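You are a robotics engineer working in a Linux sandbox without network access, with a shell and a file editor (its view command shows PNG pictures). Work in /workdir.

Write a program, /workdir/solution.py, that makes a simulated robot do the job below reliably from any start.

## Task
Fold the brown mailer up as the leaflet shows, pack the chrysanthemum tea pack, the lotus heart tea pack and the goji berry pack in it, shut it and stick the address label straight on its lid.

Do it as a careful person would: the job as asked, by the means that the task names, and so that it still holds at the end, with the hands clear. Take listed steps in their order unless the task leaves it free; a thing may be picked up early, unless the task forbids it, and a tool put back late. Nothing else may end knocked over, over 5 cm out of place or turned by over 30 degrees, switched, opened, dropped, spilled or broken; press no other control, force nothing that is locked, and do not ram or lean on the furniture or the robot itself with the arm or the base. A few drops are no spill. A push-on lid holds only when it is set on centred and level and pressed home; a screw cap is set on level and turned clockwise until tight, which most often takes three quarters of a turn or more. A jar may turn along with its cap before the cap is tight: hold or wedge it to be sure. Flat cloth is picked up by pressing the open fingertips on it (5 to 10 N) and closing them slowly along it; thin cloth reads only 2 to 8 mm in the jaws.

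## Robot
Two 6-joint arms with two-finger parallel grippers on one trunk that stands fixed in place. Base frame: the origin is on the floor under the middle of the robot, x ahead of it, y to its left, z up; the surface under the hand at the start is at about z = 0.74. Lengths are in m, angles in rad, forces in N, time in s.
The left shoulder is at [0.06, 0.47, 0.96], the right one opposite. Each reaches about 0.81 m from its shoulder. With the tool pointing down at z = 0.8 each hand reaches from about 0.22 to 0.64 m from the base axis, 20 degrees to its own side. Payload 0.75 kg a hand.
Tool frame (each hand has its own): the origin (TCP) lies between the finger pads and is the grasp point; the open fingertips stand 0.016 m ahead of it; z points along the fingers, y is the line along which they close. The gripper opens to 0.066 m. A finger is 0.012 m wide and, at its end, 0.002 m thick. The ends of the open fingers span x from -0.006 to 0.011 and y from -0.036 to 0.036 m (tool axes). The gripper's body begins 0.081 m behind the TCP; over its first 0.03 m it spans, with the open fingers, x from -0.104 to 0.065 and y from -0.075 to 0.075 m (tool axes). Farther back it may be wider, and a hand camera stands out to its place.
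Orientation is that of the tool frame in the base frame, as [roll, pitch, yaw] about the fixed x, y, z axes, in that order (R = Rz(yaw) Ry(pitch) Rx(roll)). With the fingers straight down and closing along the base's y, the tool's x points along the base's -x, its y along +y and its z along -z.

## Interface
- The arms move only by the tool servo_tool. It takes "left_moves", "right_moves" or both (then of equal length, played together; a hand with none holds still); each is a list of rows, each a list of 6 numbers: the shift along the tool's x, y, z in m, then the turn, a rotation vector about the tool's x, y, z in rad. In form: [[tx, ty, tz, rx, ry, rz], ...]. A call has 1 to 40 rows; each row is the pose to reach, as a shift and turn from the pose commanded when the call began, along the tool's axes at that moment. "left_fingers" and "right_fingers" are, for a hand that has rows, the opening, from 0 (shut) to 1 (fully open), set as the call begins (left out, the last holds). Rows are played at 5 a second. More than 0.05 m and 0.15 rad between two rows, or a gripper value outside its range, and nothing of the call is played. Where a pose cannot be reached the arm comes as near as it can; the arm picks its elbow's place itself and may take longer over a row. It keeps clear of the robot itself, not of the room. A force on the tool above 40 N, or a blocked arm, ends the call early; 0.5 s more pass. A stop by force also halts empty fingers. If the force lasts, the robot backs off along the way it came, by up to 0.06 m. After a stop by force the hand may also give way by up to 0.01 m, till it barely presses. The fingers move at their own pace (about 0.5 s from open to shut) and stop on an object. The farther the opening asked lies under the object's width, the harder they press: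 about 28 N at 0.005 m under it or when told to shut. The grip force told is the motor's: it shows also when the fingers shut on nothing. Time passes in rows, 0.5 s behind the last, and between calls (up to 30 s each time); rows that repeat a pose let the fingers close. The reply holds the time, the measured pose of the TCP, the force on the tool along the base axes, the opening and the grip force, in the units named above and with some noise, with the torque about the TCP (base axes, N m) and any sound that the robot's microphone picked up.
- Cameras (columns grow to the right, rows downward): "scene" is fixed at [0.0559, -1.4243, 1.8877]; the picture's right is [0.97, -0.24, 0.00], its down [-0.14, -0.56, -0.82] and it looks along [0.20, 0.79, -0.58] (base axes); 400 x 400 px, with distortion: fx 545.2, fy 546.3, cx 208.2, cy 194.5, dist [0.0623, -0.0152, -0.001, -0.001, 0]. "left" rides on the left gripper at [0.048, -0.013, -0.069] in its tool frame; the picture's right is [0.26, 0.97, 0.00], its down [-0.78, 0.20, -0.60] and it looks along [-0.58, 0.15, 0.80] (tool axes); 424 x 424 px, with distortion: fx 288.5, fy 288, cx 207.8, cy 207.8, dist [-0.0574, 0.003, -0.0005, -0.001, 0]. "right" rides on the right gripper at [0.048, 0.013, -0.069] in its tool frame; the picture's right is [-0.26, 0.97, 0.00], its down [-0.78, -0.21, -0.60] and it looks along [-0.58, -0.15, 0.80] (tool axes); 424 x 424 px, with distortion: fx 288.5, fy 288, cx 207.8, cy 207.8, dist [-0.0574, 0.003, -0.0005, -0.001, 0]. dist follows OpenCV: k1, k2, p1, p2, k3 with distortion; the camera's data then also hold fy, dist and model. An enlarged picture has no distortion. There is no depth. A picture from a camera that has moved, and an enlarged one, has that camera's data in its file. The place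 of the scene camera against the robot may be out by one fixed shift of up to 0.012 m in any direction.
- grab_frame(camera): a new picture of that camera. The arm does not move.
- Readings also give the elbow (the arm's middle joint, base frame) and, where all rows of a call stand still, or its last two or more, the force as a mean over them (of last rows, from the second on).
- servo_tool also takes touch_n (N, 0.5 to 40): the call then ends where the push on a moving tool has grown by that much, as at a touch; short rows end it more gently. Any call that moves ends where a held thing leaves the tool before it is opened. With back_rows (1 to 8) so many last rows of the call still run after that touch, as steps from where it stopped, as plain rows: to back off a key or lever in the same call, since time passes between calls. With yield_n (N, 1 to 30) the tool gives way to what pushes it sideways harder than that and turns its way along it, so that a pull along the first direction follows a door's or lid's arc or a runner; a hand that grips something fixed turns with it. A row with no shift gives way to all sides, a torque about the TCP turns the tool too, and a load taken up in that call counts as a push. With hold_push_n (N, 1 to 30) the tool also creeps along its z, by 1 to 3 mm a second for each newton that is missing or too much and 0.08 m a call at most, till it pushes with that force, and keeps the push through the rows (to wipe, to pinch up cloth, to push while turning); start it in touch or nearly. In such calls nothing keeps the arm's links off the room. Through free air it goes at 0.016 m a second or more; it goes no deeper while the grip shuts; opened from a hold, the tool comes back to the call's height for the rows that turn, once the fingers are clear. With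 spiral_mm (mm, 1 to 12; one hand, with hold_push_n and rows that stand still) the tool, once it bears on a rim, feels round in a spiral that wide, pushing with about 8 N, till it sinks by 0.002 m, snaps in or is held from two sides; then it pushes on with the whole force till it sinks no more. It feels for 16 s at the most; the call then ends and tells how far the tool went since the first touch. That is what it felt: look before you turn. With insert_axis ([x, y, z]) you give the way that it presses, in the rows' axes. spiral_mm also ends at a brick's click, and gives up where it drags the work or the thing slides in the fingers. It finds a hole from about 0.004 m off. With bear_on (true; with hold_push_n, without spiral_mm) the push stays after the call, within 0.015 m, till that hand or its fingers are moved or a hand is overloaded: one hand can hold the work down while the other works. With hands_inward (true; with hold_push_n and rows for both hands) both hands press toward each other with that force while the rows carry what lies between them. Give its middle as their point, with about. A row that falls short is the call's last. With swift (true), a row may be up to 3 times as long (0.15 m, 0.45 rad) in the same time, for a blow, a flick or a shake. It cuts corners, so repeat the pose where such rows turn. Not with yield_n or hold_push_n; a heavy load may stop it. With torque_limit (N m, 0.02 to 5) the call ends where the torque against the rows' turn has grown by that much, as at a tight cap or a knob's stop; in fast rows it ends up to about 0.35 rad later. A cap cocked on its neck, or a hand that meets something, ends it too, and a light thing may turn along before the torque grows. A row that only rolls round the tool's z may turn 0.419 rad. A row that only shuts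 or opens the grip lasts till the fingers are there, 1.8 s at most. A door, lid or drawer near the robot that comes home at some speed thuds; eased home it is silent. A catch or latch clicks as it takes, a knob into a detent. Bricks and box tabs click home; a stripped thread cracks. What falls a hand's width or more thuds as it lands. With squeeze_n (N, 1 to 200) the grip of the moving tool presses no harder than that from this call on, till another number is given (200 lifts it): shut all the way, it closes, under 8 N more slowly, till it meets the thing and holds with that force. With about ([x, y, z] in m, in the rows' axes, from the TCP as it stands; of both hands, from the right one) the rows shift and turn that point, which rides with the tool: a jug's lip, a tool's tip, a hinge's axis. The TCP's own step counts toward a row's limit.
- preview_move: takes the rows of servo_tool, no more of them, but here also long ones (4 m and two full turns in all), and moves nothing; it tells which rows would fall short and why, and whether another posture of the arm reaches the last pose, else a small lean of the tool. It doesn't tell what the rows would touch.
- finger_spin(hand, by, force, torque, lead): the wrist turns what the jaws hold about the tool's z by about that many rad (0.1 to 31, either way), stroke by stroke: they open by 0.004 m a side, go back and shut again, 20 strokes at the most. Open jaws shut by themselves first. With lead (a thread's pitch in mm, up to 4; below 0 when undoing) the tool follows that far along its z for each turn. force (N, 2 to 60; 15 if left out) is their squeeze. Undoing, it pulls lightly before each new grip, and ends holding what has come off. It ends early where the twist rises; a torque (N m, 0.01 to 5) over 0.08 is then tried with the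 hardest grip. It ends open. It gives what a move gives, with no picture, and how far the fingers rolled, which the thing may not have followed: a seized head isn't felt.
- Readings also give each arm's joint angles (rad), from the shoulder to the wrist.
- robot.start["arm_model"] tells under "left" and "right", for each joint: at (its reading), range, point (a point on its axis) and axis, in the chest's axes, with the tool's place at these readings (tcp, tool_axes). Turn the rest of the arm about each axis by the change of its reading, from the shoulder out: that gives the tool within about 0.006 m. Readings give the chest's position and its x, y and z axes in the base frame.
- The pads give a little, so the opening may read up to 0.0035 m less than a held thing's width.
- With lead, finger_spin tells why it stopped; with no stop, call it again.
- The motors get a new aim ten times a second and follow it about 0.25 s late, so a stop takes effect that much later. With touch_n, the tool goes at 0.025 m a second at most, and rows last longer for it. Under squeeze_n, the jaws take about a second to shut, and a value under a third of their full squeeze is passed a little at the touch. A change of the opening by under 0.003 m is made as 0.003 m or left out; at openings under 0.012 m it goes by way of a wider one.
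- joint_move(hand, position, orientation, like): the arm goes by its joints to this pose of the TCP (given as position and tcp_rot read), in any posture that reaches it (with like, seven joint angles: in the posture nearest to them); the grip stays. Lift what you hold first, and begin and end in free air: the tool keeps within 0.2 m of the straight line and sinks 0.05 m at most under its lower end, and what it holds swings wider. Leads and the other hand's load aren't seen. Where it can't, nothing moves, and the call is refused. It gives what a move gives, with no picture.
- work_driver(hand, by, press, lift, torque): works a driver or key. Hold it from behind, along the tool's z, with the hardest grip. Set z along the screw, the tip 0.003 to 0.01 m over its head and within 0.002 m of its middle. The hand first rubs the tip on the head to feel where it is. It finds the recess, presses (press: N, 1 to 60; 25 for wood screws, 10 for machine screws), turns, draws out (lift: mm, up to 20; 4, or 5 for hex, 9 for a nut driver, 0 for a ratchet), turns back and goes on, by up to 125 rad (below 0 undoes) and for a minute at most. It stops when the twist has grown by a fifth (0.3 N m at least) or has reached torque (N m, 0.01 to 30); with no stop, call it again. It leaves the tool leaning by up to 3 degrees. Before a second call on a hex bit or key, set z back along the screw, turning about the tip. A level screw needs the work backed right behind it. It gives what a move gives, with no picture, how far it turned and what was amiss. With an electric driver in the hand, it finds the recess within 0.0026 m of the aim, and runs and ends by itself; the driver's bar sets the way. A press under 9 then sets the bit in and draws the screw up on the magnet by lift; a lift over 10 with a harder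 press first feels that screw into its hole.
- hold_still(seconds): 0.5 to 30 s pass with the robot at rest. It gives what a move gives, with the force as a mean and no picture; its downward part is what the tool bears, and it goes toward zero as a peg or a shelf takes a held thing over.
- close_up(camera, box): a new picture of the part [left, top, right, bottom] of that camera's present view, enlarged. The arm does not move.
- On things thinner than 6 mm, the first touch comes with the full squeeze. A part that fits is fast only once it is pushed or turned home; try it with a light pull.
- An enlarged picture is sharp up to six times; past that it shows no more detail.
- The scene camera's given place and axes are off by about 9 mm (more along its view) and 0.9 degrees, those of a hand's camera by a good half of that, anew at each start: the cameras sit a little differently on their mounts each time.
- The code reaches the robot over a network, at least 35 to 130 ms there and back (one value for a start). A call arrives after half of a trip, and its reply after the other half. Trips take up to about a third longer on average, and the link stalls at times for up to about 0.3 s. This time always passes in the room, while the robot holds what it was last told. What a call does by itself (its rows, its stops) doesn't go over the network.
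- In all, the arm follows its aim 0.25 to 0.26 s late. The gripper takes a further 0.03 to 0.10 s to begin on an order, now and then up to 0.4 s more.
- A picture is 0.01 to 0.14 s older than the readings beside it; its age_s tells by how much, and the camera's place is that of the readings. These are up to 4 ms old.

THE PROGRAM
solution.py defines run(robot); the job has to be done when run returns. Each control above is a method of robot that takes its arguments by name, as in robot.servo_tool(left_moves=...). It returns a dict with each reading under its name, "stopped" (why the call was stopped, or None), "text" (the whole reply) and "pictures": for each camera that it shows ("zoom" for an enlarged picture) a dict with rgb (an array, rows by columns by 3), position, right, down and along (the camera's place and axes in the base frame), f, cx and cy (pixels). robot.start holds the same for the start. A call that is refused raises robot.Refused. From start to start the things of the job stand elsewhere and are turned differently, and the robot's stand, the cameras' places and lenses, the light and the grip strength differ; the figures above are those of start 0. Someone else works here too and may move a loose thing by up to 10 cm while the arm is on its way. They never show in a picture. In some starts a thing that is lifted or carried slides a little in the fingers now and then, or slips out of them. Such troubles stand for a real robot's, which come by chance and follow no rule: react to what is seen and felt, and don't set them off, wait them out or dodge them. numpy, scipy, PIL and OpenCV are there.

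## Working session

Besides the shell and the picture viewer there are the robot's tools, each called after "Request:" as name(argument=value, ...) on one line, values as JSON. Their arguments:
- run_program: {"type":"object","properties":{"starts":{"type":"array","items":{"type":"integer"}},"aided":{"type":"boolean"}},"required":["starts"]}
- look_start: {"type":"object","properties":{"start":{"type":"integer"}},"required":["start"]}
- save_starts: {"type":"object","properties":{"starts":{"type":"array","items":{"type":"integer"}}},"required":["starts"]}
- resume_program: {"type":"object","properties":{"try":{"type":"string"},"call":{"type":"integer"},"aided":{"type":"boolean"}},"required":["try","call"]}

Start 0 reads:
clock: 0.0
left_position: [0.4041, 0.277, 1.0228]
left_tcp_rot: [3.136, -0.01, -3.141]
left_ft_force: [0.2, -0.2, 0.7]
left_moment: [-0.03, 0.02, -0.01]
left_width: 0.0661
left_gripper_force: 0.2
left_joint angles: [0.511, 0.131, 0.0, 1.529, 0.0, 1.494, 0.51]
left_elbow: [0.146, 0.4222, 1.2502]
right_position: [0.2831, -0.0625, 1.0673]
right_tcp_rot: [-3.131, -0.007, -3.14]
right_ft_force: [-0.2, 0.2, 0.3]
right_moment: [0.02, -0.01, 0.01]
right_width: 0.0661
right_gripper_force: 0.1
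right_joint angles: [1.068, 0.401, 0.0, 0.988, 0.002, 1.765, 1.066]
right_elbow: [0.1429, -0.3191, 1.213]
chest position: [-0.0001, 0.0, 0.96]
chest axes: [[1.0, 0.0, 0.0], [0.0, 1.0, 0.0], [0.0, 0.0, 1.0]]
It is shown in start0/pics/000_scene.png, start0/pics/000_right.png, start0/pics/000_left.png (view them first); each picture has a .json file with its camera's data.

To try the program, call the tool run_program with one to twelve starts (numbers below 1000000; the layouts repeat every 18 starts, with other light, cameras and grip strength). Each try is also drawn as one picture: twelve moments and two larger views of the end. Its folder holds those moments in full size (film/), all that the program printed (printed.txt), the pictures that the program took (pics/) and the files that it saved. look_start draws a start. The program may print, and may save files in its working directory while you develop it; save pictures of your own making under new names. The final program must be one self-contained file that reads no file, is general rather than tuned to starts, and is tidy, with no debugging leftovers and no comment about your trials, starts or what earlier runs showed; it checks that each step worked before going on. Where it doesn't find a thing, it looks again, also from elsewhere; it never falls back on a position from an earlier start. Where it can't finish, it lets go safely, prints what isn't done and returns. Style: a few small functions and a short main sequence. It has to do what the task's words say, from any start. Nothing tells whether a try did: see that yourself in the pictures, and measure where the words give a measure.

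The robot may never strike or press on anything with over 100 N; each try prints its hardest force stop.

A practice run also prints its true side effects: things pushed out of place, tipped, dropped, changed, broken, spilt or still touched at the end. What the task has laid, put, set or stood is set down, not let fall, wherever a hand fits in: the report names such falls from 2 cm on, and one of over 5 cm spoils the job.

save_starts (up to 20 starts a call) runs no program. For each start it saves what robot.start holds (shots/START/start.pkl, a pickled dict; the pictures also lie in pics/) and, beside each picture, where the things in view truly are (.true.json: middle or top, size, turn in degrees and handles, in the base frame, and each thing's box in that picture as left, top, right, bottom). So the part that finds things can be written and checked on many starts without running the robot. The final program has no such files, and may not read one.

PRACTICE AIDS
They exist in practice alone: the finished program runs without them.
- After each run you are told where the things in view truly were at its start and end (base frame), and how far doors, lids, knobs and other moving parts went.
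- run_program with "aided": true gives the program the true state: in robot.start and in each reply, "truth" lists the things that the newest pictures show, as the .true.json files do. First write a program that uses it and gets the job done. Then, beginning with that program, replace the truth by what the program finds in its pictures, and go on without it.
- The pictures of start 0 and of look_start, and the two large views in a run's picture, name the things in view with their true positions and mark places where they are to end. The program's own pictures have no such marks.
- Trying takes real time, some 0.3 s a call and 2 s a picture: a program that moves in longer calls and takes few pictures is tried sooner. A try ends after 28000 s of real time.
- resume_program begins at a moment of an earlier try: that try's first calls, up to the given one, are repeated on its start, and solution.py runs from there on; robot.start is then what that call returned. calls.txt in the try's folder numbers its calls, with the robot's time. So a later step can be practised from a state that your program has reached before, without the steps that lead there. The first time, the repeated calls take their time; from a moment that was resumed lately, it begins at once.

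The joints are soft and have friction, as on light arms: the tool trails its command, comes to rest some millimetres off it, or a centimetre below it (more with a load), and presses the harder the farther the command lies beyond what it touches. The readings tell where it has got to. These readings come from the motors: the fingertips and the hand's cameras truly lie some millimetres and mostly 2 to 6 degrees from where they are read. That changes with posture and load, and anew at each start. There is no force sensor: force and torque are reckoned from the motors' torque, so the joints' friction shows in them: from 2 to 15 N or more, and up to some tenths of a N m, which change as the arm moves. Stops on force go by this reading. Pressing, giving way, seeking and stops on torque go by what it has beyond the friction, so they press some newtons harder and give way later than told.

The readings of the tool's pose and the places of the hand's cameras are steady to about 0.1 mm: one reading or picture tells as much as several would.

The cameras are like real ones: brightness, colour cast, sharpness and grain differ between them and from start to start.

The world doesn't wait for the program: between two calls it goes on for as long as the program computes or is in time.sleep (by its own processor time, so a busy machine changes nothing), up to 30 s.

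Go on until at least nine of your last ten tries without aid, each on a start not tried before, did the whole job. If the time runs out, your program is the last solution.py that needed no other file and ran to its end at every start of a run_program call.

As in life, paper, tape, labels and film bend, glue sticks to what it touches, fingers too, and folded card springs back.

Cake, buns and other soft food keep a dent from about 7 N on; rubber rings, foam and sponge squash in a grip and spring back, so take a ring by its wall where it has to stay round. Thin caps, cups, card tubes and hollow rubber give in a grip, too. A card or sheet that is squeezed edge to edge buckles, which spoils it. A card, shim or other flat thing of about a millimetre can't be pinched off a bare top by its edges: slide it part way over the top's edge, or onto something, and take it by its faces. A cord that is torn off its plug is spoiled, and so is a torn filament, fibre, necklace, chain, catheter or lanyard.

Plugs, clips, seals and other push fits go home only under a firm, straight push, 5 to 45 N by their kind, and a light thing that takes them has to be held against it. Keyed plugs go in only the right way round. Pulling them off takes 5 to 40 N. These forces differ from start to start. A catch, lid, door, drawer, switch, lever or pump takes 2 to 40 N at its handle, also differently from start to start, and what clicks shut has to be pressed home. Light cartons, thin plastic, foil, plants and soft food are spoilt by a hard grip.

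```bash
cd /workdir; ls -laR . | head -50; cat start0/pics/*.json; nproc; free -g; python3 -V
```

```text
.:
total 16
drwxr-xr-x  4 agent agent 4096 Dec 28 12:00 .
drwxr-xr-x 22 root  root  4096 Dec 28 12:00 ..
drwxr-xr-x  2 agent agent 4096 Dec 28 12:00 pics
drwxr-xr-x  3 agent agent 4096 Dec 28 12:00 start0

./pics:
total 8
drwxr-xr-x 2 agent agent 4096 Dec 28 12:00 .
drwxr-xr-x 4 agent agent 4096 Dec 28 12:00 ..

./start0:
total 12
drwxr-xr-x 3 agent agent 4096 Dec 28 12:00 .
drwxr-xr-x 4 agent agent 4096 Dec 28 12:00 ..
drwxr-xr-x 2 agent agent 4096 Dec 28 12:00 pics

./start0/pics:
total 796
drwxr-xr-x 2 agent agent   4096 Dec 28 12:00 .
drwxr-xr-x 3 agent agent   4096 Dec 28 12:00 ..
-rw-r--r-- 1 agent agent    276 Jan  1  1970 000_left.json
-rw-r--r-- 1 agent agent 260889 Jan  1  1970 000_left.png
-rw-r--r-- 1 agent agent    278 Jan  1  1970 000_right.json
-rw-r--r-- 1 agent agent 281473 Jan  1  1970 000_right.png
-rw-r--r-- 1 agent agent    277 Jan  1  1970 000_scene.json
-rw-r--r-- 1 agent agent 247700 Jan  1  1970 000_scene.png
{"position": [0.3573, 0.2637, 1.0929], "right": [-0.2556, 0.9667, 0.0093], "down": [0.7828, 0.2013, 0.5889], "along": [0.5674, 0.1578, -0.8082], "f": 288.5, "cx": 207.8, "cy": 207.8, "fy": 288.0, "dist": [-0.0574, 0.003, -0.0005, -0.001, 0], "model": "radial", "age_s": 0.123}{"position": [0.2358, -0.0491, 1.137], "right": [0.2548, 0.9669, -0.0114], "down": [0.7805, -0.1987, 0.5928], "along": [0.5709, -0.1599, -0.8053], "f": 288.5, "cx": 207.8, "cy": 207.8, "fy": 288.0, "dist": [-0.0574, 0.003, -0.0005, -0.001, 0], "model": "radial", "age_s": 0.096}{"position": [0.0559, -1.4243, 1.8877], "right": [0.9698, -0.2439, 0.0], "down": [-0.1413, -0.5617, -0.8152], "along": [0.1988, 0.7906, -0.5792], "f": 545.2, "cx": 208.2, "cy": 194.5, "fy": 546.3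, "dist": [0.0623, -0.0152, -0.001, -0.001, 0], "model": "radial", "age_s": 0.126}2
               total        used        free      shared  buff/cache   available
Mem:               3           0           3           0           0           3
Swap:              0           0           0
Python 3.13.15
```

View /workdir/start0/pics/000_scene.png

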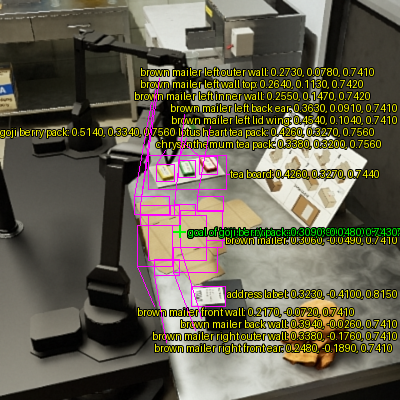

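View /workdir/start0/pics/000_right.png

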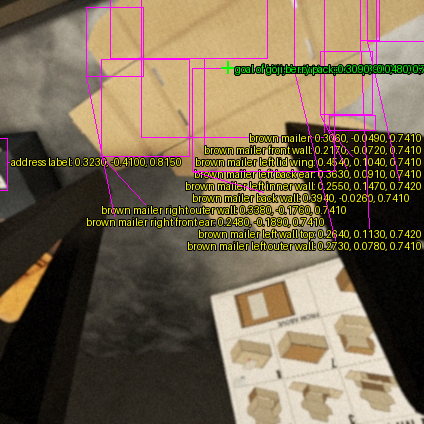

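View /workdir/start0/pics/000_left.png

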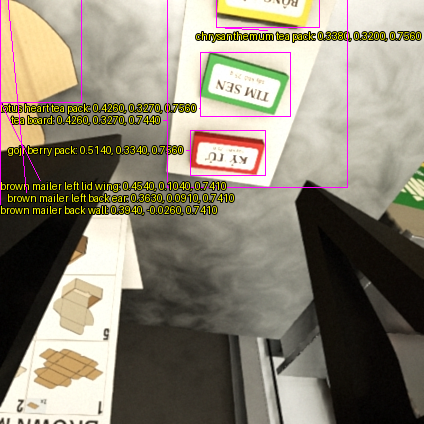

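Request:
save_starts(starts=[0,1,2,3,4,5,6,7,8,9,10,11,12,13,14,15,16,17])

```text
shots/0: start.pkl, pics/000_scene.true.json, pics/000_right.true.json, pics/000_left.true.json
shots/1: start.pkl, pics/000_scene.true.json, pics/000_right.true.json, pics/000_left.true.json
shots/2: start.pkl, pics/000_scene.true.json, pics/000_right.true.json, pics/000_left.true.json
shots/3: start.pkl, pics/000_scene.true.json, pics/000_right.true.json, pics/000_left.true.json
shots/4: start.pkl, pics/000_scene.true.json, pics/000_right.true.json, pics/000_left.true.json
shots/5: start.pkl, pics/000_scene.true.json, pics/000_right.true.json, pics/000_left.true.json
shots/6: start.pkl, pics/000_scene.true.json, pics/000_right.true.json, pics/000_left.true.json
shots/7: start.pkl, pics/000_scene.true.json, pics/000_right.true.json, pics/000_left.true.json
shots/8: start.pkl, pics/000_scene.true.json, pics/000_right.true.json, pics/000_left.true.json
shots/9: start.pkl, pics/000_scene.true.json, pics/000_right.true.json, pics/000_left.true.json
shots/10: start.pkl, pics/000_scene.true.json, pics/000_right.true.json, pics/000_left.true.json
shots/11: start.pkl, pics/000_scene.true.json, pics/000_right.true.json, pics/000_left.true.json
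shots/12: start.pkl, pics/000_scene.true.json, pics/000_right.true.json, pics/000_left.true.json
shots/13: start.pkl, pics/000_scene.true.json, pics/000_right.true.json, pics/000_left.true.json
shots/14: start.pkl, pics/000_scene.true.json, pics/000_right.true.json, pics/000_left.true.json
shots/15: start.pkl, pics/000_scene.true.json, pics/000_right.true.json, pics/000_left.true.json
shots/16: start.pkl, pics/000_scene.true.json, pics/000_right.true.json, pics/000_left.true.json
shots/17: start.pkl, pics/000_scene.true.json, pics/000_right.true.json, pics/000_left.true.json
```

```bash
cd /workdir; ls shots/0 shots/0/pics; cat shots/0/pics/000_scene.true.json; echo; python3 -c "
import pickle
d=pickle.load(open('shots/0/start.pkl','rb'))
for k,v in d.items():
    if k=='pictures':
        for c,p in v.items(): print(c,{a:(b.shape if a=='rgb' else b) for a,b in p.items()})
    else: print(k,':',v)
"; pip list 2>/dev/null
```

```text
shots/0:
pics
start.pkl

shots/0/pics:
000_left.json
000_left.png
000_left.true.json
000_right.json
000_right.png
000_right.true.json
000_scene.json
000_scene.png
000_scene.true.json
{"time_s": 0.0, "things": [{"name": "brown mailer", "centre": [0.306, -0.049, 0.741], "size": [0.196, 0.118, 0.003], "yaw": -76.0, "tilt": 0, "foot_top_z": [0.74, 0.743], "box": [148, 215, 206, 260]}, {"name": "chrysanthemum tea pack", "centre": [0.338, 0.32, 0.756], "size": [0.09, 0.045, 0.017], "yaw": -82.0, "tilt": 0, "foot_top_z": [0.748, 0.765], "box": [156, 164, 174, 181]}, {"name": "brown mailer inside", "top": [0.309, -0.048, 0.743], "size": [0.152, 0.091], "yaw": -76.0}, {"name": "lotus heart tea pack", "centre": [0.426, 0.327, 0.756], "size": [0.09, 0.045, 0.017], "yaw": -89.0, "tilt": 0, "foot_top_z": [0.748, 0.765], "box": [178, 160, 195, 177]}, {"name":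 "goji berry pack", "centre": [0.514, 0.334, 0.756], "size": [0.09, 0.045, 0.017], "yaw": -83.0, "tilt": 0, "foot_top_z": [0.748, 0.765], "box": [199, 156, 217, 174]}, {"name": "address label", "centre": [0.323, -0.41, 0.815], "size": [0.06, 0.085, 0.0], "yaw": -99.0, "tilt": 0, "foot_top_z": [0.814, 0.816], "box": [191, 286, 225, 306]}, {"name": "tea board", "centre": [0.426, 0.327, 0.744], "size": [0.15, 0.27, 0.008], "yaw": -85.0, "tilt": 0, "foot_top_z": [0.74, 0.748], "box": [148, 155, 226, 189]}, {"name": "brown mailer front wall", "centre": [0.217, -0.072, 0.741], "moves": "turns", "axis": [-0.25, 0.97, 0.0], "pivot": [0.248, -0.064, 0.741], "now": 0.0, "shut_open": [90.0, 0.0], "box": [137, 225, 172, 266]}, {"name": "brown mailer left lid wing", "centre": [0.454, 0.104, 0.741], "handles": [[0.46, 0.13, 0.741]], "moves": "turns", "axis": [0.97, 0.25, 0.0], "pivot": [0.458, 0.08, 0.741], "now": 0.0, "shut_open": [90.0, 0.0], "box": [197, 196, 223, 211]}, {"name": "brown mailer left back ear", "centre": [0.363, 0.091, 0.741], "handles": [[0.354, 0.11, 0.741]], "moves": "turns", "axis": [0.97, 0.25, 0.0], "pivot": [0.371, 0.066, 0.741], "now": 0.0, "shut_open": [90.0, 0.0], "box": [174, 204, 195, 215]}, {"name": "brown mailer left inner wall", "centre": [0.255, 0.147, 0.742], "handles": [[0.249, 0.17, 0.742]], "moves": "turns", "axis": [0.97, 0.25, 0.0], "pivot": [0.263, 0.116, 0.742], "now": -0.0, "shut_open": [90.0, 0.0], "box": [134, 196, 169, 214]}, {"name": "brown mailer back wall", "centre": [0.394, -0.026, 0.741], "moves": "turns", "axis": [0.25, -0.97, 0.0], "pivot": [0.363, -0.034, 0.741], "now": -0.0, "shut_open": [90.0, 0.0], "box": [180, 210, 222, 247]}, {"name": "brown mailer right outer wall", "centre": [0.338, -0.176, 0.741], "moves": "turns", "axis":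 [-0.97, -0.25, 0.0], "pivot": [0.33, -0.144, 0.741], "now": 0.0, "shut_open": [90.0, 0.0], "box": [173, 247, 217, 272]}, {"name": "brown mailer right front ear", "centre": [0.248, -0.189, 0.741], "handles": [[0.257, -0.208, 0.741]], "moves": "turns", "axis": [-0.97, -0.25, 0.0], "pivot": [0.24, -0.164, 0.741], "now": -0.0, "shut_open": [90.0, 0.0], "box": [154, 259, 179, 275]}, {"name": "brown mailer left wall top", "centre": [0.264, 0.113, 0.742], "moves": "turns", "axis": [0.97, 0.25, 0.0], "pivot": [0.265, 0.109, 0.742], "now": -0.0, "shut_open": [90.0, 0.0], "box": [140, 205, 170, 215]}, {"name": "brown mailer left outer wall", "centre": [0.273, 0.078, 0.741], "moves": "turns", "axis": [0.97, 0.25, 0.0], "pivot": [0.281, 0.046, 0.741], "now": 0.0, "shut_open": [90.0, 0.0], "box": [140, 205, 179, 225]}]}
stopped : None
text : clock: 0.0
left_position: [0.4041, 0.277, 1.0228]
left_tcp_rot: [3.136, -0.01, -3.141]
left_ft_force: [0.2, -0.2, 0.7]
left_moment: [-0.03, 0.02, -0.01]
left_width: 0.0661
left_gripper_force: 0.2
left_joint angles: [0.511, 0.131, 0.0, 1.529, 0.0, 1.494, 0.51]
left_elbow: [0.146, 0.4222, 1.2502]
right_position: [0.2831, -0.0625, 1.0673]
right_tcp_rot: [-3.131, -0.007, -3.14]
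right_ft_force: [-0.2, 0.2, 0.3]
right_moment: [0.02, -0.01, 0.01]
right_width: 0.0661
right_gripper_force: 0.1
right_joint angles: [1.068, 0.401, 0.0, 0.988, 0.002, 1.765, 1.066]
right_elbow: [0.1429, -0.3191, 1.213]
chest position: [-0.0001, 0.0, 0.96]
chest axes: [[1.0, 0.0, 0.0], [0.0, 1.0, 0.0], [0.0, 0.0, 1.0]]
clock : 0.0
left_position : [0.4041, 0.277, 1.0228]
left_tcp_rot : [3.136, -0.01, -3.141]
left_ft_force : [0.2, -0.2, 0.7]
left_moment : [-0.03, 0.02, -0.01]
left_width : 0.0661
left_gripper_force : 0.2
left_joint angles : [0.511, 0.131, 0.0, 1.529, 0.0, 1.494, 0.51]
left_elbow : [0.146, 0.4222, 1.2502]
right_position : [0.2831, -0.0625, 1.0673]
right_tcp_rot : [-3.131, -0.007, -3.14]
right_ft_force : [-0.2, 0.2, 0.3]
right_moment : [0.02, -0.01, 0.01]
right_width : 0.0661
right_gripper_force : 0.1
right_joint angles : [1.068, 0.401, 0.0, 0.988, 0.002, 1.765, 1.066]
right_elbow : [0.1429, -0.3191, 1.213]
chest position : [-0.0001, 0.0, 0.96]
chest axes : [[1.0, 0.0, 0.0], [0.0, 1.0, 0.0], [0.0, 0.0, 1.0]]
scene {'position': array([ 0.0559, -1.4243,  1.8877]), 'right': array([ 0.9698, -0.2439,  0.    ]), 'down': array([-0.1413, -0.5617, -0.8152]), 'along': array([ 0.1988,  0.7906, -0.5792]), 'f': 545.2, 'cx': 208.2, 'cy': 194.5, 'fy': 546.3, 'dist': array([ 0.0623, -0.0152, -0.001 , -0.001 ,  0.    ]), 'model': 'radial', 'age_s': 0.126, 'rgb': (400, 400, 3)}
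right {'position': array([ 0.2358, -0.0491,  1.137 ]), 'right': array([ 0.2548,  0.9669, -0.0114]), 'down': array([ 0.7805, -0.1987,  0.5928]), 'along': array([ 0.5709, -0.1599, -0.8053]), 'f': 288.5, 'cx': 207.8, 'cy': 207.8, 'fy': 288.0, 'dist': array([-0.0574,  0.003 , -0.0005, -0.001 ,  0.    ]), 'model': 'radial', 'age_s': 0.096, 'rgb': (424, 424, 3)}
left {'position': array([0.3573, 0.2637, 1.0929]), 'right': array([-0.2556,  0.9667,  0.0093]), 'down': array([0.7828, 0.2013, 0.5889]), 'along': array([ 0.5674,  0.1578, -0.8082]), 'f': 288.5, 'cx': 207.8, 'cy': 207.8, 'fy': 288.0, 'dist': array([-0.0574,  0.003 , -0.0005, -0.001 ,  0.    ]), 'model': 'radial', 'age_s': 0.123, 'rgb': (424, 424, 3)}
arm_model : {'left': {'at': [0.51103, 0.1316, 0.0, 1.52943, 0.0007, 1.49365, 0.50964], 'range': [[-3.05433, 3.05433], [-1.81514, 1.22173], [0.0, 0.0], [0.03491, 3.10669], [-3.05433, 3.05433], [-1.8326, 2.19911], [-3.05433, 3.05433]], 'point': [[0.06, 0.47, -0.0481], [0.06, 0.47, 0.0], [0.06, 0.47, 0.0], [0.1458, 0.4219, 0.2896], [0.3196, 0.3244, 0.2716], [0.4064, 0.2757, 0.2625], [0.4052, 0.2763, 0.1578]], 'axis': [[0.0, 0.0, -1.0], [0.4891, 0.8722, 0.0], [0.0, 0.0, 0.0], [0.4891, 0.8722, 0.0], [-0.8687, 0.4871, 0.0902], [0.4891, 0.8723, -0.0007], [0.0118, -0.0058, 0.9999]], 'slides': [False, False, False, False, False, False, False], 'tcp': [0.4042, 0.2769, 0.0628], 'tool_axes': [[-0.9999, 0.0005, 0.011], [0.0006, 1.0, 0.0058], [-0.011, 0.0058, -0.9999]]}, 'right': {'at': [1.06867, 0.40125, 0.0, 0.98803, 0.00209, 1.7647, 1.06675], 'range': [[-3.05433, 3.05433], [-1.81514, 1.22173], [0.0, 0.0], [0.03491, 3.10669], [-3.05433, 3.05433], [-1.8326, 2.19911], [-3.05433, 3.05433]], 'point': [[0.06, -0.47, -0.048], [0.06, -0.47, 0.0], [0.06, -0.47, 0.0], [0.1428, -0.3192, 0.2529],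 [0.2375, -0.1468, 0.289], [0.2848, -0.0606, 0.307], [0.284, -0.0616, 0.2023]], 'axis': [[0.0, 0.0, 1.0], [-0.8765, 0.4813, 0.0], [0.0, 0.0, 0.0], [-0.8765, 0.4813, 0.0], [0.4734, 0.8622, 0.1804], [-0.8767, 0.481, 0.002], [-0.0078, -0.01, -0.9999]], 'slides': [False, False, False, False, False, False, False], 'tcp': [0.2833, -0.0626, 0.1073], 'tool_axes': [[-1.0, -0.0014, 0.007], [-0.0015, 0.9999, -0.01], [-0.007, -0.01, -0.9999]]}}
```

```bash
cd /workdir; python3 -c "
import pickle, numpy as np, cv2
from PIL import Image
for cam in ['scene','left','right']:
    ims=[]
    for s in range(18):
        d=pickle.load(open(f'shots/{s}/start.pkl','rb'))
        im=cv2.resize(d['pictures'][cam]['rgb'],(400,400)).copy()
        cv2.putText(im,str(s),(5,25),0,0.8,(255,0,0),2)
        ims.append(im)
    for k in range(2):
        a=ims[k*9:k*9+9]
        Image.fromarray(np.vstack([np.hstack(a[i*3:i*3+3]) for i in range(3)])).save(f'pics/m_{cam}{k}.png')
import json
for s in range(18):
    T={}
    for cam in ['scene','left','right']:
        for t in json.load(open(f'shots/{s}/pics/000_{cam}.true.json'))['things']: T[t['name']]=t
    d=pickle.load(open(f'shots/{s}/start.pkl','rb'))
    print(s, d['left_position'], d['right_position'], d['chest position'], d['pictures']['scene']['position'])
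    for n,t in T.items():
        if 'moves' not in t: print('   ',n,t.get('centre',t.get('top')),t['size'],t['yaw'])
"

```

```text
0 [0.4041, 0.277, 1.0228] [0.2831, -0.0625, 1.0673] [-0.0001, 0.0, 0.96] [ 0.0559 -1.4243  1.8877]
    brown mailer [0.306, -0.049, 0.741] [0.196, 0.118, 0.003] -76.0
    chrysanthemum tea pack [0.338, 0.32, 0.756] [0.09, 0.045, 0.017] -82.0
    brown mailer inside [0.309, -0.048, 0.743] [0.152, 0.091] -76.0
    lotus heart tea pack [0.426, 0.327, 0.756] [0.09, 0.045, 0.017] -89.0
    goji berry pack [0.514, 0.334, 0.756] [0.09, 0.045, 0.017] -83.0
    address label [0.323, -0.41, 0.815] [0.06, 0.085, 0.0] -99.0
    tea board [0.426, 0.327, 0.744] [0.15, 0.27, 0.008] -85.0
1 [0.3544, 0.2231, 1.0753] [0.3462, -0.0732, 0.9974] [0.0001, 0.0, 0.9599] [ 0.2867 -0.5708  1.6465]
    brown mailer [0.359, 0.017, 0.741] [0.196, 0.118, 0.003] -120.0
    chrysanthemum tea pack [0.442, 0.427, 0.756] [0.09, 0.045, 0.017] -132.0
    brown mailer inside [0.362, 0.015, 0.743] [0.152, 0.091] -120.0
    lotus heart tea pack [0.504, 0.364, 0.756] [0.09, 0.045, 0.017] -139.0
    goji berry pack [0.566, 0.302, 0.756] [0.09, 0.045, 0.017] -133.0
    address label [0.42, -0.42, 0.815] [0.06, 0.085, 0.0] -81.0
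2 [0.348, 0.233, 1.0701] [0.2826, -0.0636, 1.0705] [0.0, 0.0, 0.9601] [-0.3694 -0.773   1.6124]
    brown mailer [0.311, -0.026, 0.741] [0.196, 0.118, 0.003] -106.0
    chrysanthemum tea pack [0.526, 0.383, 0.756] [0.09, 0.045, 0.017] 103.0
    brown mailer inside [0.315, -0.027, 0.743] [0.152, 0.091] -106.0
    lotus heart tea pack [0.44, 0.367, 0.756] [0.09, 0.045, 0.017] 96.0
    goji berry pack [0.353, 0.352, 0.756] [0.09, 0.045, 0.017] 102.0
    address label [0.331, -0.409, 0.815] [0.06, 0.085, 0.0] -109.0
    tea board [0.44, 0.367, 0.744] [0.15, 0.27, 0.008] 100.0
3 [0.3434, 0.2391, 1.0469] [0.277, -0.0854, 1.0627] [0.0001, 0.0, 0.9599] [0.4382 0.6335 1.5571]
    brown mailer [0.328, -0.001, 0.741] [0.196, 0.118, 0.003] -94.0
    chrysanthemum tea pack [0.521, 0.203, 0.756] [0.09, 0.045, 0.017] -4.0
    brown mailer inside [0.332, -0.001, 0.743] [0.152, 0.091] -94.0
    lotus heart tea pack [0.532, 0.29, 0.756] [0.09, 0.045, 0.017] -11.0
    goji berry pack [0.543, 0.378, 0.756] [0.09, 0.045, 0.017] -5.0
    address label [0.382, -0.39, 0.815] [0.06, 0.085, 0.0] -79.0
4 [0.3767, 0.3387, 1.0436] [0.2893, 0.0072, 0.9493] [0.0001, -0.0001, 0.9599] [0.1884 0.9086 1.3671]
    brown mailer [0.327, 0.01, 0.741] [0.196, 0.118, 0.003] -65.0
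    chrysanthemum tea pack [0.429, 0.374, 0.756] [0.09, 0.045, 0.017] -33.0
    brown mailer inside [0.331, 0.011, 0.743] [0.152, 0.091] -65.0
    lotus heart tea pack [0.48, 0.445, 0.756] [0.09, 0.045, 0.017] -40.0
    goji berry pack [0.532, 0.516, 0.756] [0.09, 0.045, 0.017] -34.0
    address label [0.311, -0.344, 0.815] [0.06, 0.085, 0.0] -86.0
5 [0.4369, 0.3655, 1.0422] [0.2888, -0.0248, 1.011] [0.0, 0.0001, 0.9599] [ 0.1575 -0.7425  1.4642]
    brown mailer [0.277, -0.013, 0.741] [0.196, 0.118, 0.003] -90.0
    chrysanthemum tea pack [0.399, 0.431, 0.756] [0.09, 0.045, 0.017] -136.0
    brown mailer inside [0.281, -0.013, 0.743] [0.152, 0.091] -90.0
    lotus heart tea pack [0.457, 0.364, 0.756] [0.09, 0.045, 0.017] -143.0
    goji berry pack [0.514, 0.297, 0.756] [0.09, 0.045, 0.017] -137.0
    address label [0.308, -0.415, 0.815] [0.06, 0.085, 0.0] -121.0
    tea board [0.457, 0.364, 0.744] [0.15, 0.27, 0.008] -139.0
6 [0.3292, 0.4739, 1.0362] [0.2873, 0.0332, 0.9484] [0.0, -0.0, 0.9598] [0.1597 1.1831 1.5054]
    brown mailer [0.312, 0.101, 0.741] [0.196, 0.118, 0.003] -96.0
    chrysanthemum tea pack [0.397, 0.464, 0.756] [0.09, 0.045, 0.017] -88.0
    brown mailer inside [0.316, 0.1, 0.743] [0.152, 0.091] -96.0
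    lotus heart tea pack [0.485, 0.462, 0.756] [0.09, 0.045, 0.017] -95.0
    goji berry pack [0.573, 0.46, 0.756] [0.09, 0.045, 0.017] -89.0
    address label [0.339, -0.233, 0.815] [0.06, 0.085, 0.0] -108.0
7 [0.3658, 0.3533, 1.0552] [0.2893, -0.0026, 0.9495] [-0.0001, -0.0, 0.96] [ 0.2448 -0.77    1.4296]
    brown mailer [0.302, 0.036, 0.741] [0.196, 0.118, 0.003] -68.0
    chrysanthemum tea pack [0.364, 0.433, 0.756] [0.09, 0.045, 0.017] -93.0
    brown mailer inside [0.305, 0.038, 0.743] [0.152, 0.091] -68.0
    lotus heart tea pack [0.451, 0.423, 0.756] [0.09, 0.045, 0.017] -101.0
    goji berry pack [0.538, 0.413, 0.756] [0.09, 0.045, 0.017] -94.0
    address label [0.371, -0.346, 0.815] [0.06, 0.085, 0.0] -102.0
8 [0.4101, 0.3375, 1.0159] [0.2893, -0.0159, 1.0402] [-0.0001, 0.0001, 0.9598] [-0.4039 -0.6332  2.18  ]
    brown mailer [0.319, 0.044, 0.741] [0.196, 0.118, 0.003] -71.0
    chrysanthemum tea pack [0.597, 0.312, 0.756] [0.09, 0.045, 0.017] 80.0
    brown mailer inside [0.323, 0.045, 0.743] [0.152, 0.091] -71.0
    lotus heart tea pack [0.511, 0.332, 0.756] [0.09, 0.045, 0.017] 73.0
    goji berry pack [0.426, 0.352, 0.756] [0.09, 0.045, 0.017] 79.0
    address label [0.387, -0.363, 0.815] [0.06, 0.085, 0.0] -96.0
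    tea board [0.511, 0.332, 0.744] [0.15, 0.27, 0.008] 77.0
9 [0.3147, 0.3659, 1.0041] [0.286, 0.0426, 0.9487] [0.0001, -0.0001, 0.9601] [-0.4058  1.3356  1.9481]
    brown mailer [0.331, 0.136, 0.741] [0.196, 0.118, 0.003] -119.0
    chrysanthemum tea pack [0.344, 0.609, 0.756] [0.09, 0.045, 0.017] 171.0
    brown mailer inside [0.334, 0.134, 0.743] [0.152, 0.091] -119.0
    lotus heart tea pack [0.325, 0.523, 0.756] [0.09, 0.045, 0.017] 164.0
    goji berry pack [0.307, 0.437, 0.756] [0.09, 0.045, 0.017] 170.0
    address label [0.327, -0.232, 0.815] [0.06, 0.085, 0.0] -67.0
10 [0.286, 0.357, 1.0708] [0.2891, 0.0127, 0.9493] [0.0, -0.0001, 0.96] [0.0782 0.7808 1.5189]
    brown mailer [0.288, 0.102, 0.741] [0.196, 0.118, 0.003] -101.0
    chrysanthemum tea pack [0.497, 0.476, 0.756] [0.09, 0.045, 0.017] 108.0
    brown mailer inside [0.292, 0.101, 0.743] [0.152, 0.091] -101.0
    lotus heart tea pack [0.411, 0.454, 0.756] [0.09, 0.045, 0.017] 101.0
    goji berry pack [0.326, 0.432, 0.756] [0.09, 0.045, 0.017] 107.0
11 [0.3844, 0.1642, 0.9795] [0.3856, -0.1611, 0.9793] [0.0001, -0.0001, 0.9599] [ 0.2884 -0.8075  1.473 ]
    brown mailer [0.354, -0.093, 0.741] [0.196, 0.118, 0.003] -63.0
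    chrysanthemum tea pack [0.339, 0.283, 0.756] [0.09, 0.045, 0.017] -58.0
    brown mailer inside [0.357, -0.091, 0.743] [0.152, 0.091] -63.0
    lotus heart tea pack [0.416, 0.325, 0.756] [0.09, 0.045, 0.017] -65.0
    goji berry pack [0.493, 0.367, 0.756] [0.09, 0.045, 0.017] -59.0
    address label [0.374, -0.466, 0.815] [0.06, 0.085, 0.0] -107.0
12 [0.4327, 0.3244, 1.0199] [0.287, -0.0427, 1.0391] [-0.0001, 0.0, 0.9598] [0.22   0.0684 1.8776]
    brown mailer [0.289, 0.011, 0.741] [0.196, 0.118, 0.003] -76.0
    chrysanthemum tea pack [0.418, 0.436, 0.756] [0.09, 0.045, 0.017] -174.0
    brown mailer inside [0.292, 0.012, 0.743] [0.152, 0.091] -76.0
    lotus heart tea pack [0.423, 0.348, 0.756] [0.09, 0.045, 0.017] 179.0
    goji berry pack [0.428, 0.26, 0.756] [0.09, 0.045, 0.017] -175.0
    address label [0.339, -0.479, 0.815] [0.06, 0.085, 0.0] -81.0
    tea board [0.423, 0.348, 0.744] [0.15, 0.27, 0.008] -177.0
13 [0.4412, 0.3461, 0.979] [0.2832, -0.0612, 1.0445] [-0.0001, 0.0001, 0.96] [-0.4988  0.9329  2.1015]
    brown mailer [0.325, -0.067, 0.741] [0.196, 0.118, 0.003] -100.0
    chrysanthemum tea pack [0.461, 0.272, 0.756] [0.09, 0.045, 0.017] -2.0
    brown mailer inside [0.329, -0.067, 0.743] [0.152, 0.091] -100.0
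    lotus heart tea pack [0.469, 0.359, 0.756] [0.09, 0.045, 0.017] -9.0
    goji berry pack [0.477, 0.447, 0.756] [0.09, 0.045, 0.017] -3.0
    address label [0.309, -0.412, 0.815] [0.06, 0.085, 0.0] -70.0
    tea board [0.469, 0.359, 0.744] [0.15, 0.27, 0.008] -5.0
14 [0.3579, 0.3136, 1.041] [0.2884, -0.0319, 1.0774] [-0.0003, 0.0, 0.9599] [-0.0031 -1.0092  1.6124]
    brown mailer [0.298, -0.014, 0.741] [0.196, 0.118, 0.003] -102.0
    chrysanthemum tea pack [0.44, 0.478, 0.756] [0.09, 0.045, 0.017] -162.0
    brown mailer inside [0.302, -0.015, 0.743] [0.152, 0.091] -102.0
    lotus heart tea pack [0.463, 0.393, 0.756] [0.09, 0.045, 0.017] -169.0
    goji berry pack [0.486, 0.308, 0.756] [0.09, 0.045, 0.017] -163.0
    address label [0.322, -0.411, 0.815] [0.06, 0.085, 0.0] -72.0
    tea board [0.463, 0.393, 0.744] [0.15, 0.27, 0.008] -165.0
15 [0.3455, 0.2853, 1.0498] [0.3534, -0.01, 0.9712] [-0.0, -0.0001, 0.9599] [ 0.3923 -0.7857  1.3904]
    brown mailer [0.275, 0.037, 0.741] [0.196, 0.118, 0.003] -66.0
    chrysanthemum tea pack [0.334, 0.383, 0.756] [0.09, 0.045, 0.017] -85.0
    brown mailer inside [0.278, 0.039, 0.743] [0.152, 0.091] -66.0
    lotus heart tea pack [0.422, 0.386, 0.756] [0.09, 0.045, 0.017] -92.0
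    goji berry pack [0.51, 0.389, 0.756] [0.09, 0.045, 0.017] -86.0
    address label [0.347, -0.357, 0.815] [0.06, 0.085, 0.0] -56.0
16 [0.449, 0.3054, 1.0169] [0.2799, -0.0768, 1.0468] [-0.0001, 0.0001, 0.96] [0.1494 0.4845 1.6558]
    brown mailer [0.361, -0.053, 0.741] [0.196, 0.118, 0.003] -77.0
    chrysanthemum tea pack [0.546, 0.426, 0.756] [0.09, 0.045, 0.017] 129.0
    brown mailer inside [0.365, -0.052, 0.743] [0.152, 0.091] -77.0
    lotus heart tea pack [0.476, 0.374, 0.756] [0.09, 0.045, 0.017] 122.0
    goji berry pack [0.405, 0.322, 0.756] [0.09, 0.045, 0.017] 128.0
    address label [0.403, -0.399, 0.815] [0.06, 0.085, 0.0] -58.0
    tea board [0.476, 0.374, 0.744] [0.15, 0.27, 0.008] 126.0
17 [0.459, 0.3687, 1.0042] [0.2895, -0.0162, 1.0561] [-0.0, -0.0, 0.96] [-0.631  -0.9539  1.7691]
    brown mailer [0.364, 0.033, 0.741] [0.196, 0.118, 0.003] -97.0
    chrysanthemum tea pack [0.454, 0.529, 0.756] [0.09, 0.045, 0.017] -151.0
    brown mailer inside [0.368, 0.033, 0.743] [0.152, 0.091] -97.0
    lotus heart tea pack [0.492, 0.449, 0.756] [0.09, 0.045, 0.017] -158.0
    goji berry pack [0.53, 0.37, 0.756] [0.09, 0.045, 0.017] -152.0
    address label [0.414, -0.374, 0.815] [0.06, 0.085, 0.0] -94.0
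    tea board [0.492, 0.449, 0.744] [0.15, 0.27, 0.008] -154.0
```

View /workdir/pics/m_scene0.png

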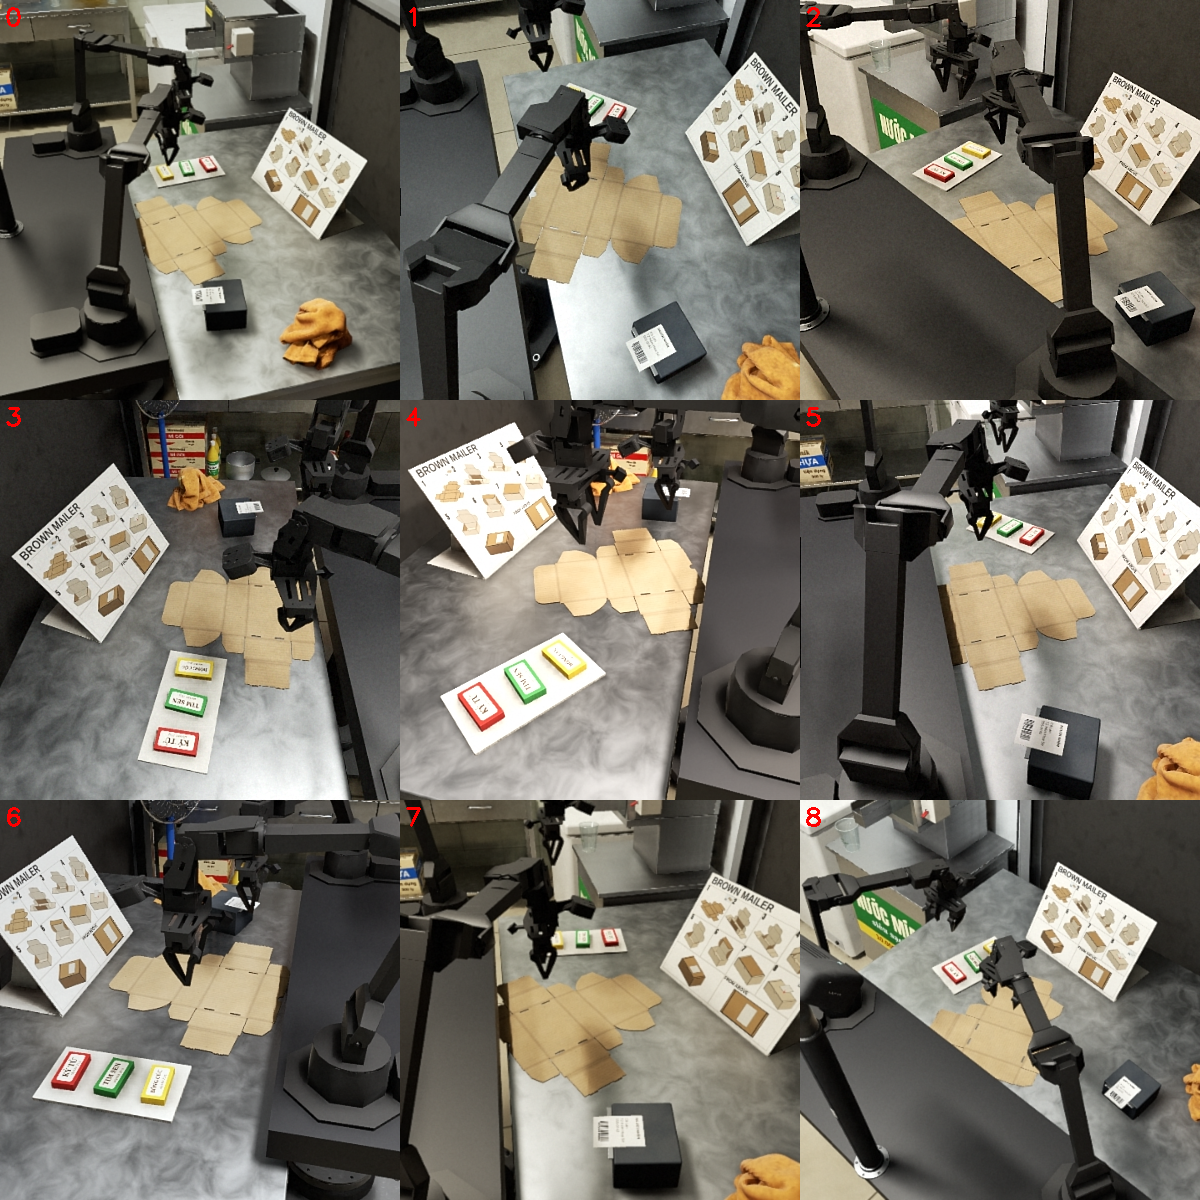

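View /workdir/pics/m_scene1.png

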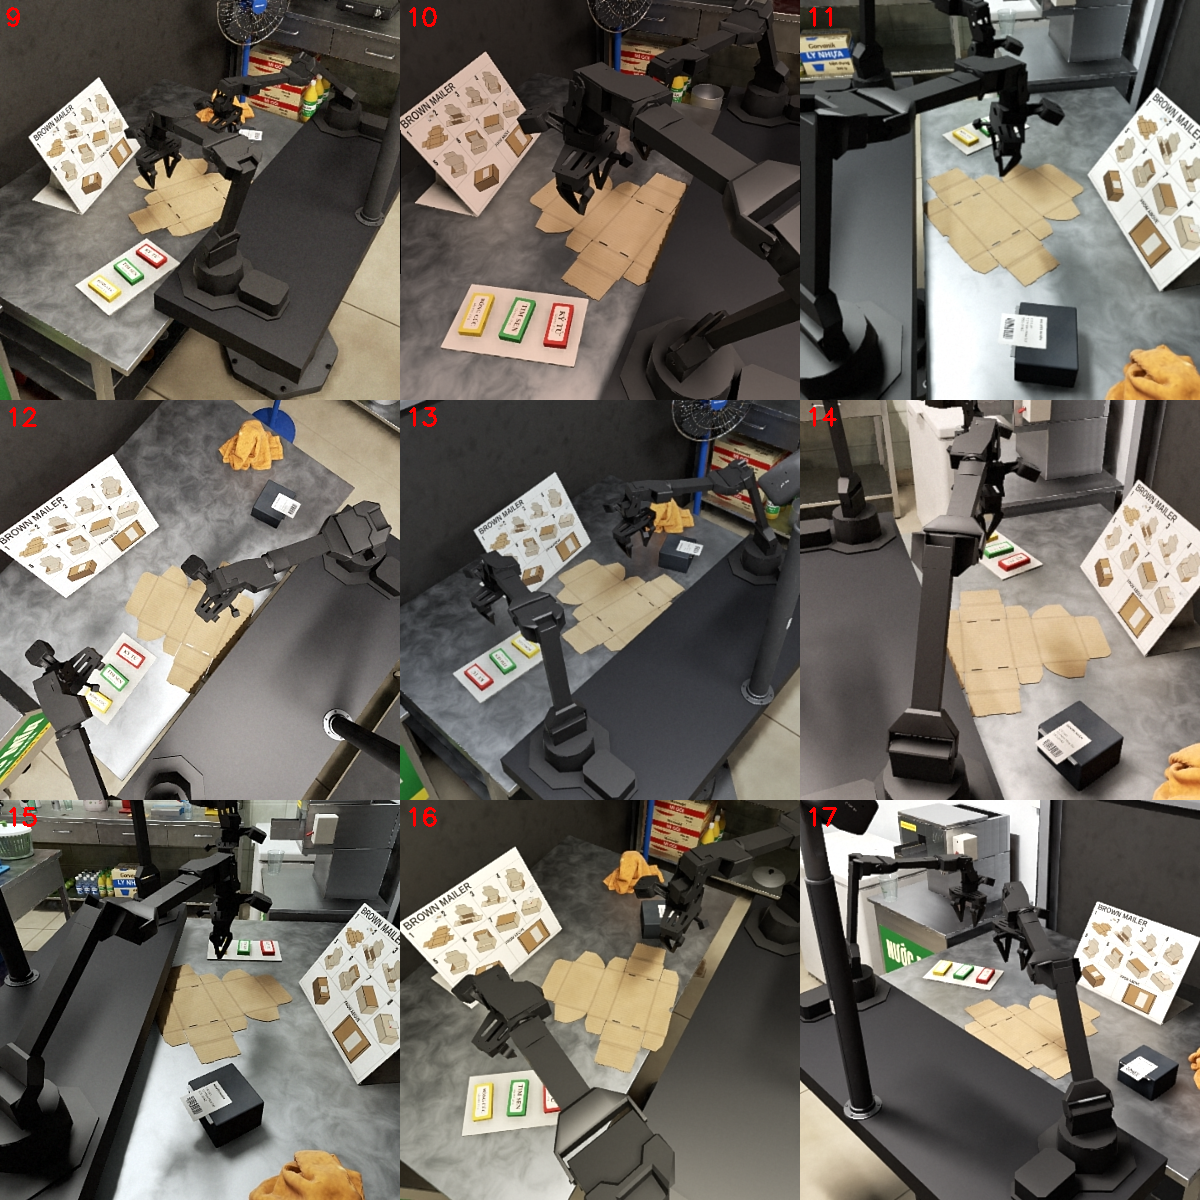

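```bash
cd /workdir; cat > solution.py <<'EOF'
import numpy as np, cv2
from PIL import Image
def run(robot):
    s=robot.start
    print([k for k in s])
    print(s.get('truth'))
    def z(name,cam,box):
        r=robot.close_up(camera=cam,box=box)
        p=r['pictures']['zoom']
        print(name,{k:(v.shape if k=='rgb' else v) for k,v in p.items()})
        print(r['text'])
    z('a','scene',[0,20,160,180])
    z('b','scene',[10,30,80,100])
    z('c','scene',[70,20,140,90])
    z('d','scene',[20,80,90,150])
    z('e','scene',[80,60,150,130])
    z('f','scene',[50,90,120,160])
    z('g','scene',[130,100,300,270])
    z('h','scene',[235,60,305,130])
EOF
```

```text
(no output)
```

Request:
run_program(starts=[4], aided=true)

```text
start 4: the program ran to its end; ended at 1 s after 8 calls; force stops 0; side effects: none; picture: runs/002_start4/film.png
truly, at the start (base frame, m): brown mailer middle [0.327, 0.01, 0.741], turned -65.0 degrees; chrysanthemum tea pack middle [0.429, 0.374, 0.756], turned -33.0 degrees; brown mailer inside top [0.331, 0.011, 0.743], turned -65.0 degrees; lotus heart tea pack middle [0.48, 0.445, 0.756], turned -40.0 degrees; goji berry pack middle [0.532, 0.516, 0.756], turned -34.0 degrees; address label middle [0.311, -0.344, 0.815], turned -86.0 degrees; brown mailer front wall middle [0.245, -0.03, 0.741], turned to 0.0 degrees (shut 90.0, open 0.0); brown mailer left front ear middle [0.194, 0.08, 0.741], turned to -0.0 degrees (shut 90.0, open 0.0); brown mailer left outer wall middle [0.271, 0.128, 0.741], turned to 0.0 degrees (shut 90.0, open 0.0); brown mailer back wall middle [0.41, 0.049, 0.741], turned to -0.0 degrees (shut 90.0, open 0.0); brown mailer right front ear middle [0.298, -0.139, 0.741], turned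 to -0.0 degrees (shut 90.0, open 0.0); brown mailer right outer wall middle [0.384, -0.109, 0.741], turned to 0.0 degrees (shut 90.0, open 0.0); brown mailer left wall top middle [0.256, 0.16, 0.742], turned to -0.0 degrees (shut 90.0, open 0.0); brown mailer left back ear middle [0.357, 0.158, 0.741], turned to 0.0 degrees (shut 90.0, open 0.0); brown mailer right wall top middle [0.399, -0.141, 0.741], turned to -0.0 degrees (shut 90.0, open 0.0); brown mailer right back ear middle [0.461, -0.061, 0.741], turned to 0.0 degrees (shut 90.0, open 0.0)
truly, at the end (base frame, m): brown mailer middle [0.327, 0.01, 0.741], turned -65.0 degrees; chrysanthemum tea pack middle [0.429, 0.374, 0.756], turned -33.0 degrees; brown mailer inside top [0.331, 0.011, 0.743], turned -65.0 degrees; lotus heart tea pack middle [0.48, 0.445, 0.756], turned -40.0 degrees; goji berry pack middle [0.532, 0.516, 0.756], turned -34.0 degrees; address label middle [0.311, -0.344, 0.815], turned -86.0 degrees; brown mailer front wall middle [0.245, -0.03, 0.741], turned to 0.0 degrees (shut 90.0, open 0.0); brown mailer left front ear middle [0.194, 0.08, 0.741], turned to -0.0 degrees (shut 90.0, open 0.0); brown mailer left outer wall middle [0.271, 0.128, 0.741], turned to 0.0 degrees (shut 90.0, open 0.0); brown mailer back wall middle [0.41, 0.049, 0.741], turned to -0.0 degrees (shut 90.0, open 0.0); brown mailer right front ear middle [0.298, -0.139, 0.741], turned to -0.0 degrees (shut 90.0, open 0.0); brown mailer right outer wall middle [0.384, -0.109, 0.741], turned to 0.0 degrees (shut 90.0, open 0.0); brown mailer left wall top middle [0.256, 0.16, 0.742], turned to -0.0 degrees (shut 90.0, open 0.0); brown mailer left back ear middle [0.357, 0.158, 0.741], turned to 0.0 degrees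 (shut 90.0, open 0.0); brown mailer right wall top middle [0.399, -0.141, 0.741], turned to -0.0 degrees (shut 90.0, open 0.0); brown mailer right back ear middle [0.461, -0.061, 0.741], turned to 0.0 degrees (shut 90.0, open 0.0)
truly, parts that move: brown mailer front wall turns from 90 (shut) to 0 (open) degrees: 0 at the start, 0 to 0 on the way, 0 at the end; brown mailer left front ear turns from 90 (shut) to 0 (open) degrees: -0 at the start, -0 to -0 on the way, -0 at the end; brown mailer left outer wall turns from 90 (shut) to 0 (open) degrees: 0 at the start, 0 to 0 on the way, 0 at the end; brown mailer back wall turns from 90 (shut) to 0 (open) degrees: -0 at the start, -0 to -0 on the way, -0 at the end; brown mailer right front ear turns from 90 (shut) to 0 (open) degrees: -0 at the start, -0 to -0 on the way, -0 at the end; brown mailer right outer wall turns from 90 (shut) to 0 (open) degrees: 0 at the start, 0 to 0 on the way, 0 at the end; brown mailer left wall top turns from 90 (shut) to 0 (open) degrees: -0 at the start, -0 to -0 on the way, -0 at the end; brown mailer left back ear turns from 90 (shut) to 0 (open) degrees: 0 at the start, 0 to 0 on the way, 0 at the end
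1, -0.036, 0.741], 'now': 0.0, 'shut_open': [90.0, 0.0]}]
a {'position': array([0.1884, 0.9086, 1.3671]), 'right': array([-0.9617, -0.2742,  0.    ]), 'down': array([-0.1674,  0.5871, -0.792 ]), 'along': array([ 0.2172, -0.7617, -0.6105]), 'f': 1049.4, 'cx': 519.7, 'cy': 435.7, 'age_s': 0.031, 'rgb': (400, 400, 3)}
2.53 times; it has an f, cx and cy of its own
b {'position': array([0.1884, 0.9086, 1.3671]), 'right': array([-0.9617, -0.2742,  0.    ]), 'down': array([-0.1674,  0.5871, -0.792 ]), 'along': array([ 0.2172, -0.7617, -0.6105]), 'f': 2404.0, 'cx': 1131.0, 'cy': 937.6, 'age_s': 0.021, 'rgb': (400, 400, 3)}
5.81 times; it has an f, cx and cy of its own
c {'position': array([0.1884, 0.9086, 1.3671]), 'right': array([-0.9617, -0.2742,  0.    ]), 'down': array([-0.1674,  0.5871, -0.792 ]), 'along': array([ 0.2172, -0.7617, -0.6105]), 'f': 2389.6, 'cx': 787.9, 'cy': 993.0, 'age_s': 0.021, 'rgb': (400, 400, 3)}
5.77 times; it has an f, cx and cy of its own
d {'position': array([0.1884, 0.9086, 1.3671]), 'right': array([-0.9617, -0.2742,  0.    ]), 'down': array([-0.1674,  0.5871, -0.792 ]), 'along': array([ 0.2172, -0.7617, -0.6105]), 'f': 2389.6, 'cx': 1072.6, 'cy': 652.0, 'age_s': 0.021, 'rgb': (400, 400, 3)}
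5.77 times; it has an f, cx and cy of its own
e {'position': array([0.1884, 0.9086, 1.3671]), 'right': array([-0.9617, -0.2742,  0.    ]), 'down': array([-0.1674,  0.5871, -0.792 ]), 'along': array([ 0.2172, -0.7617, -0.6105]), 'f': 2383.9, 'cx': 731.9, 'cy': 766.6, 'age_s': 0.021, 'rgb': (400, 400, 3)}
5.76 times; it has an f, cx and cy of its own
f {'position': array([0.1884, 0.9086, 1.3671]), 'right': array([-0.9617, -0.2742,  0.    ]), 'down': array([-0.1674,  0.5871, -0.792 ]), 'along': array([ 0.2172, -0.7617, -0.6105]), 'f': 2383.9, 'cx': 902.6, 'cy': 595.9, 'age_s': 0.045, 'rgb': (400, 400, 3)}
5.76 times; it has an f, cx and cy of its own
g {'position': array([0.1884, 0.9086, 1.3671]), 'right': array([-0.9617, -0.2742,  0.    ]), 'down': array([-0.1674,  0.5871, -0.792 ]), 'along': array([ 0.2172, -0.7617, -0.6105]), 'f': 977.2, 'cx': 183.9, 'cy': 222.0, 'age_s': 0.035, 'rgb': (400, 400, 3)}
2.36 times; it has an f, cx and cy of its own
h {'position': array([0.1884, 0.9086, 1.3671]), 'right': array([-0.9617, -0.2742,  0.    ]), 'down': array([-0.1674,  0.5871, -0.792 ]), 'along': array([ 0.2172, -0.7617, -0.6105]), 'f': 2375.3, 'cx': -152.8, 'cy': 765.8, 'age_s': 0.028, 'rgb': (400, 400, 3)}
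5.74 times; it has an f, cx and cy of its own
```

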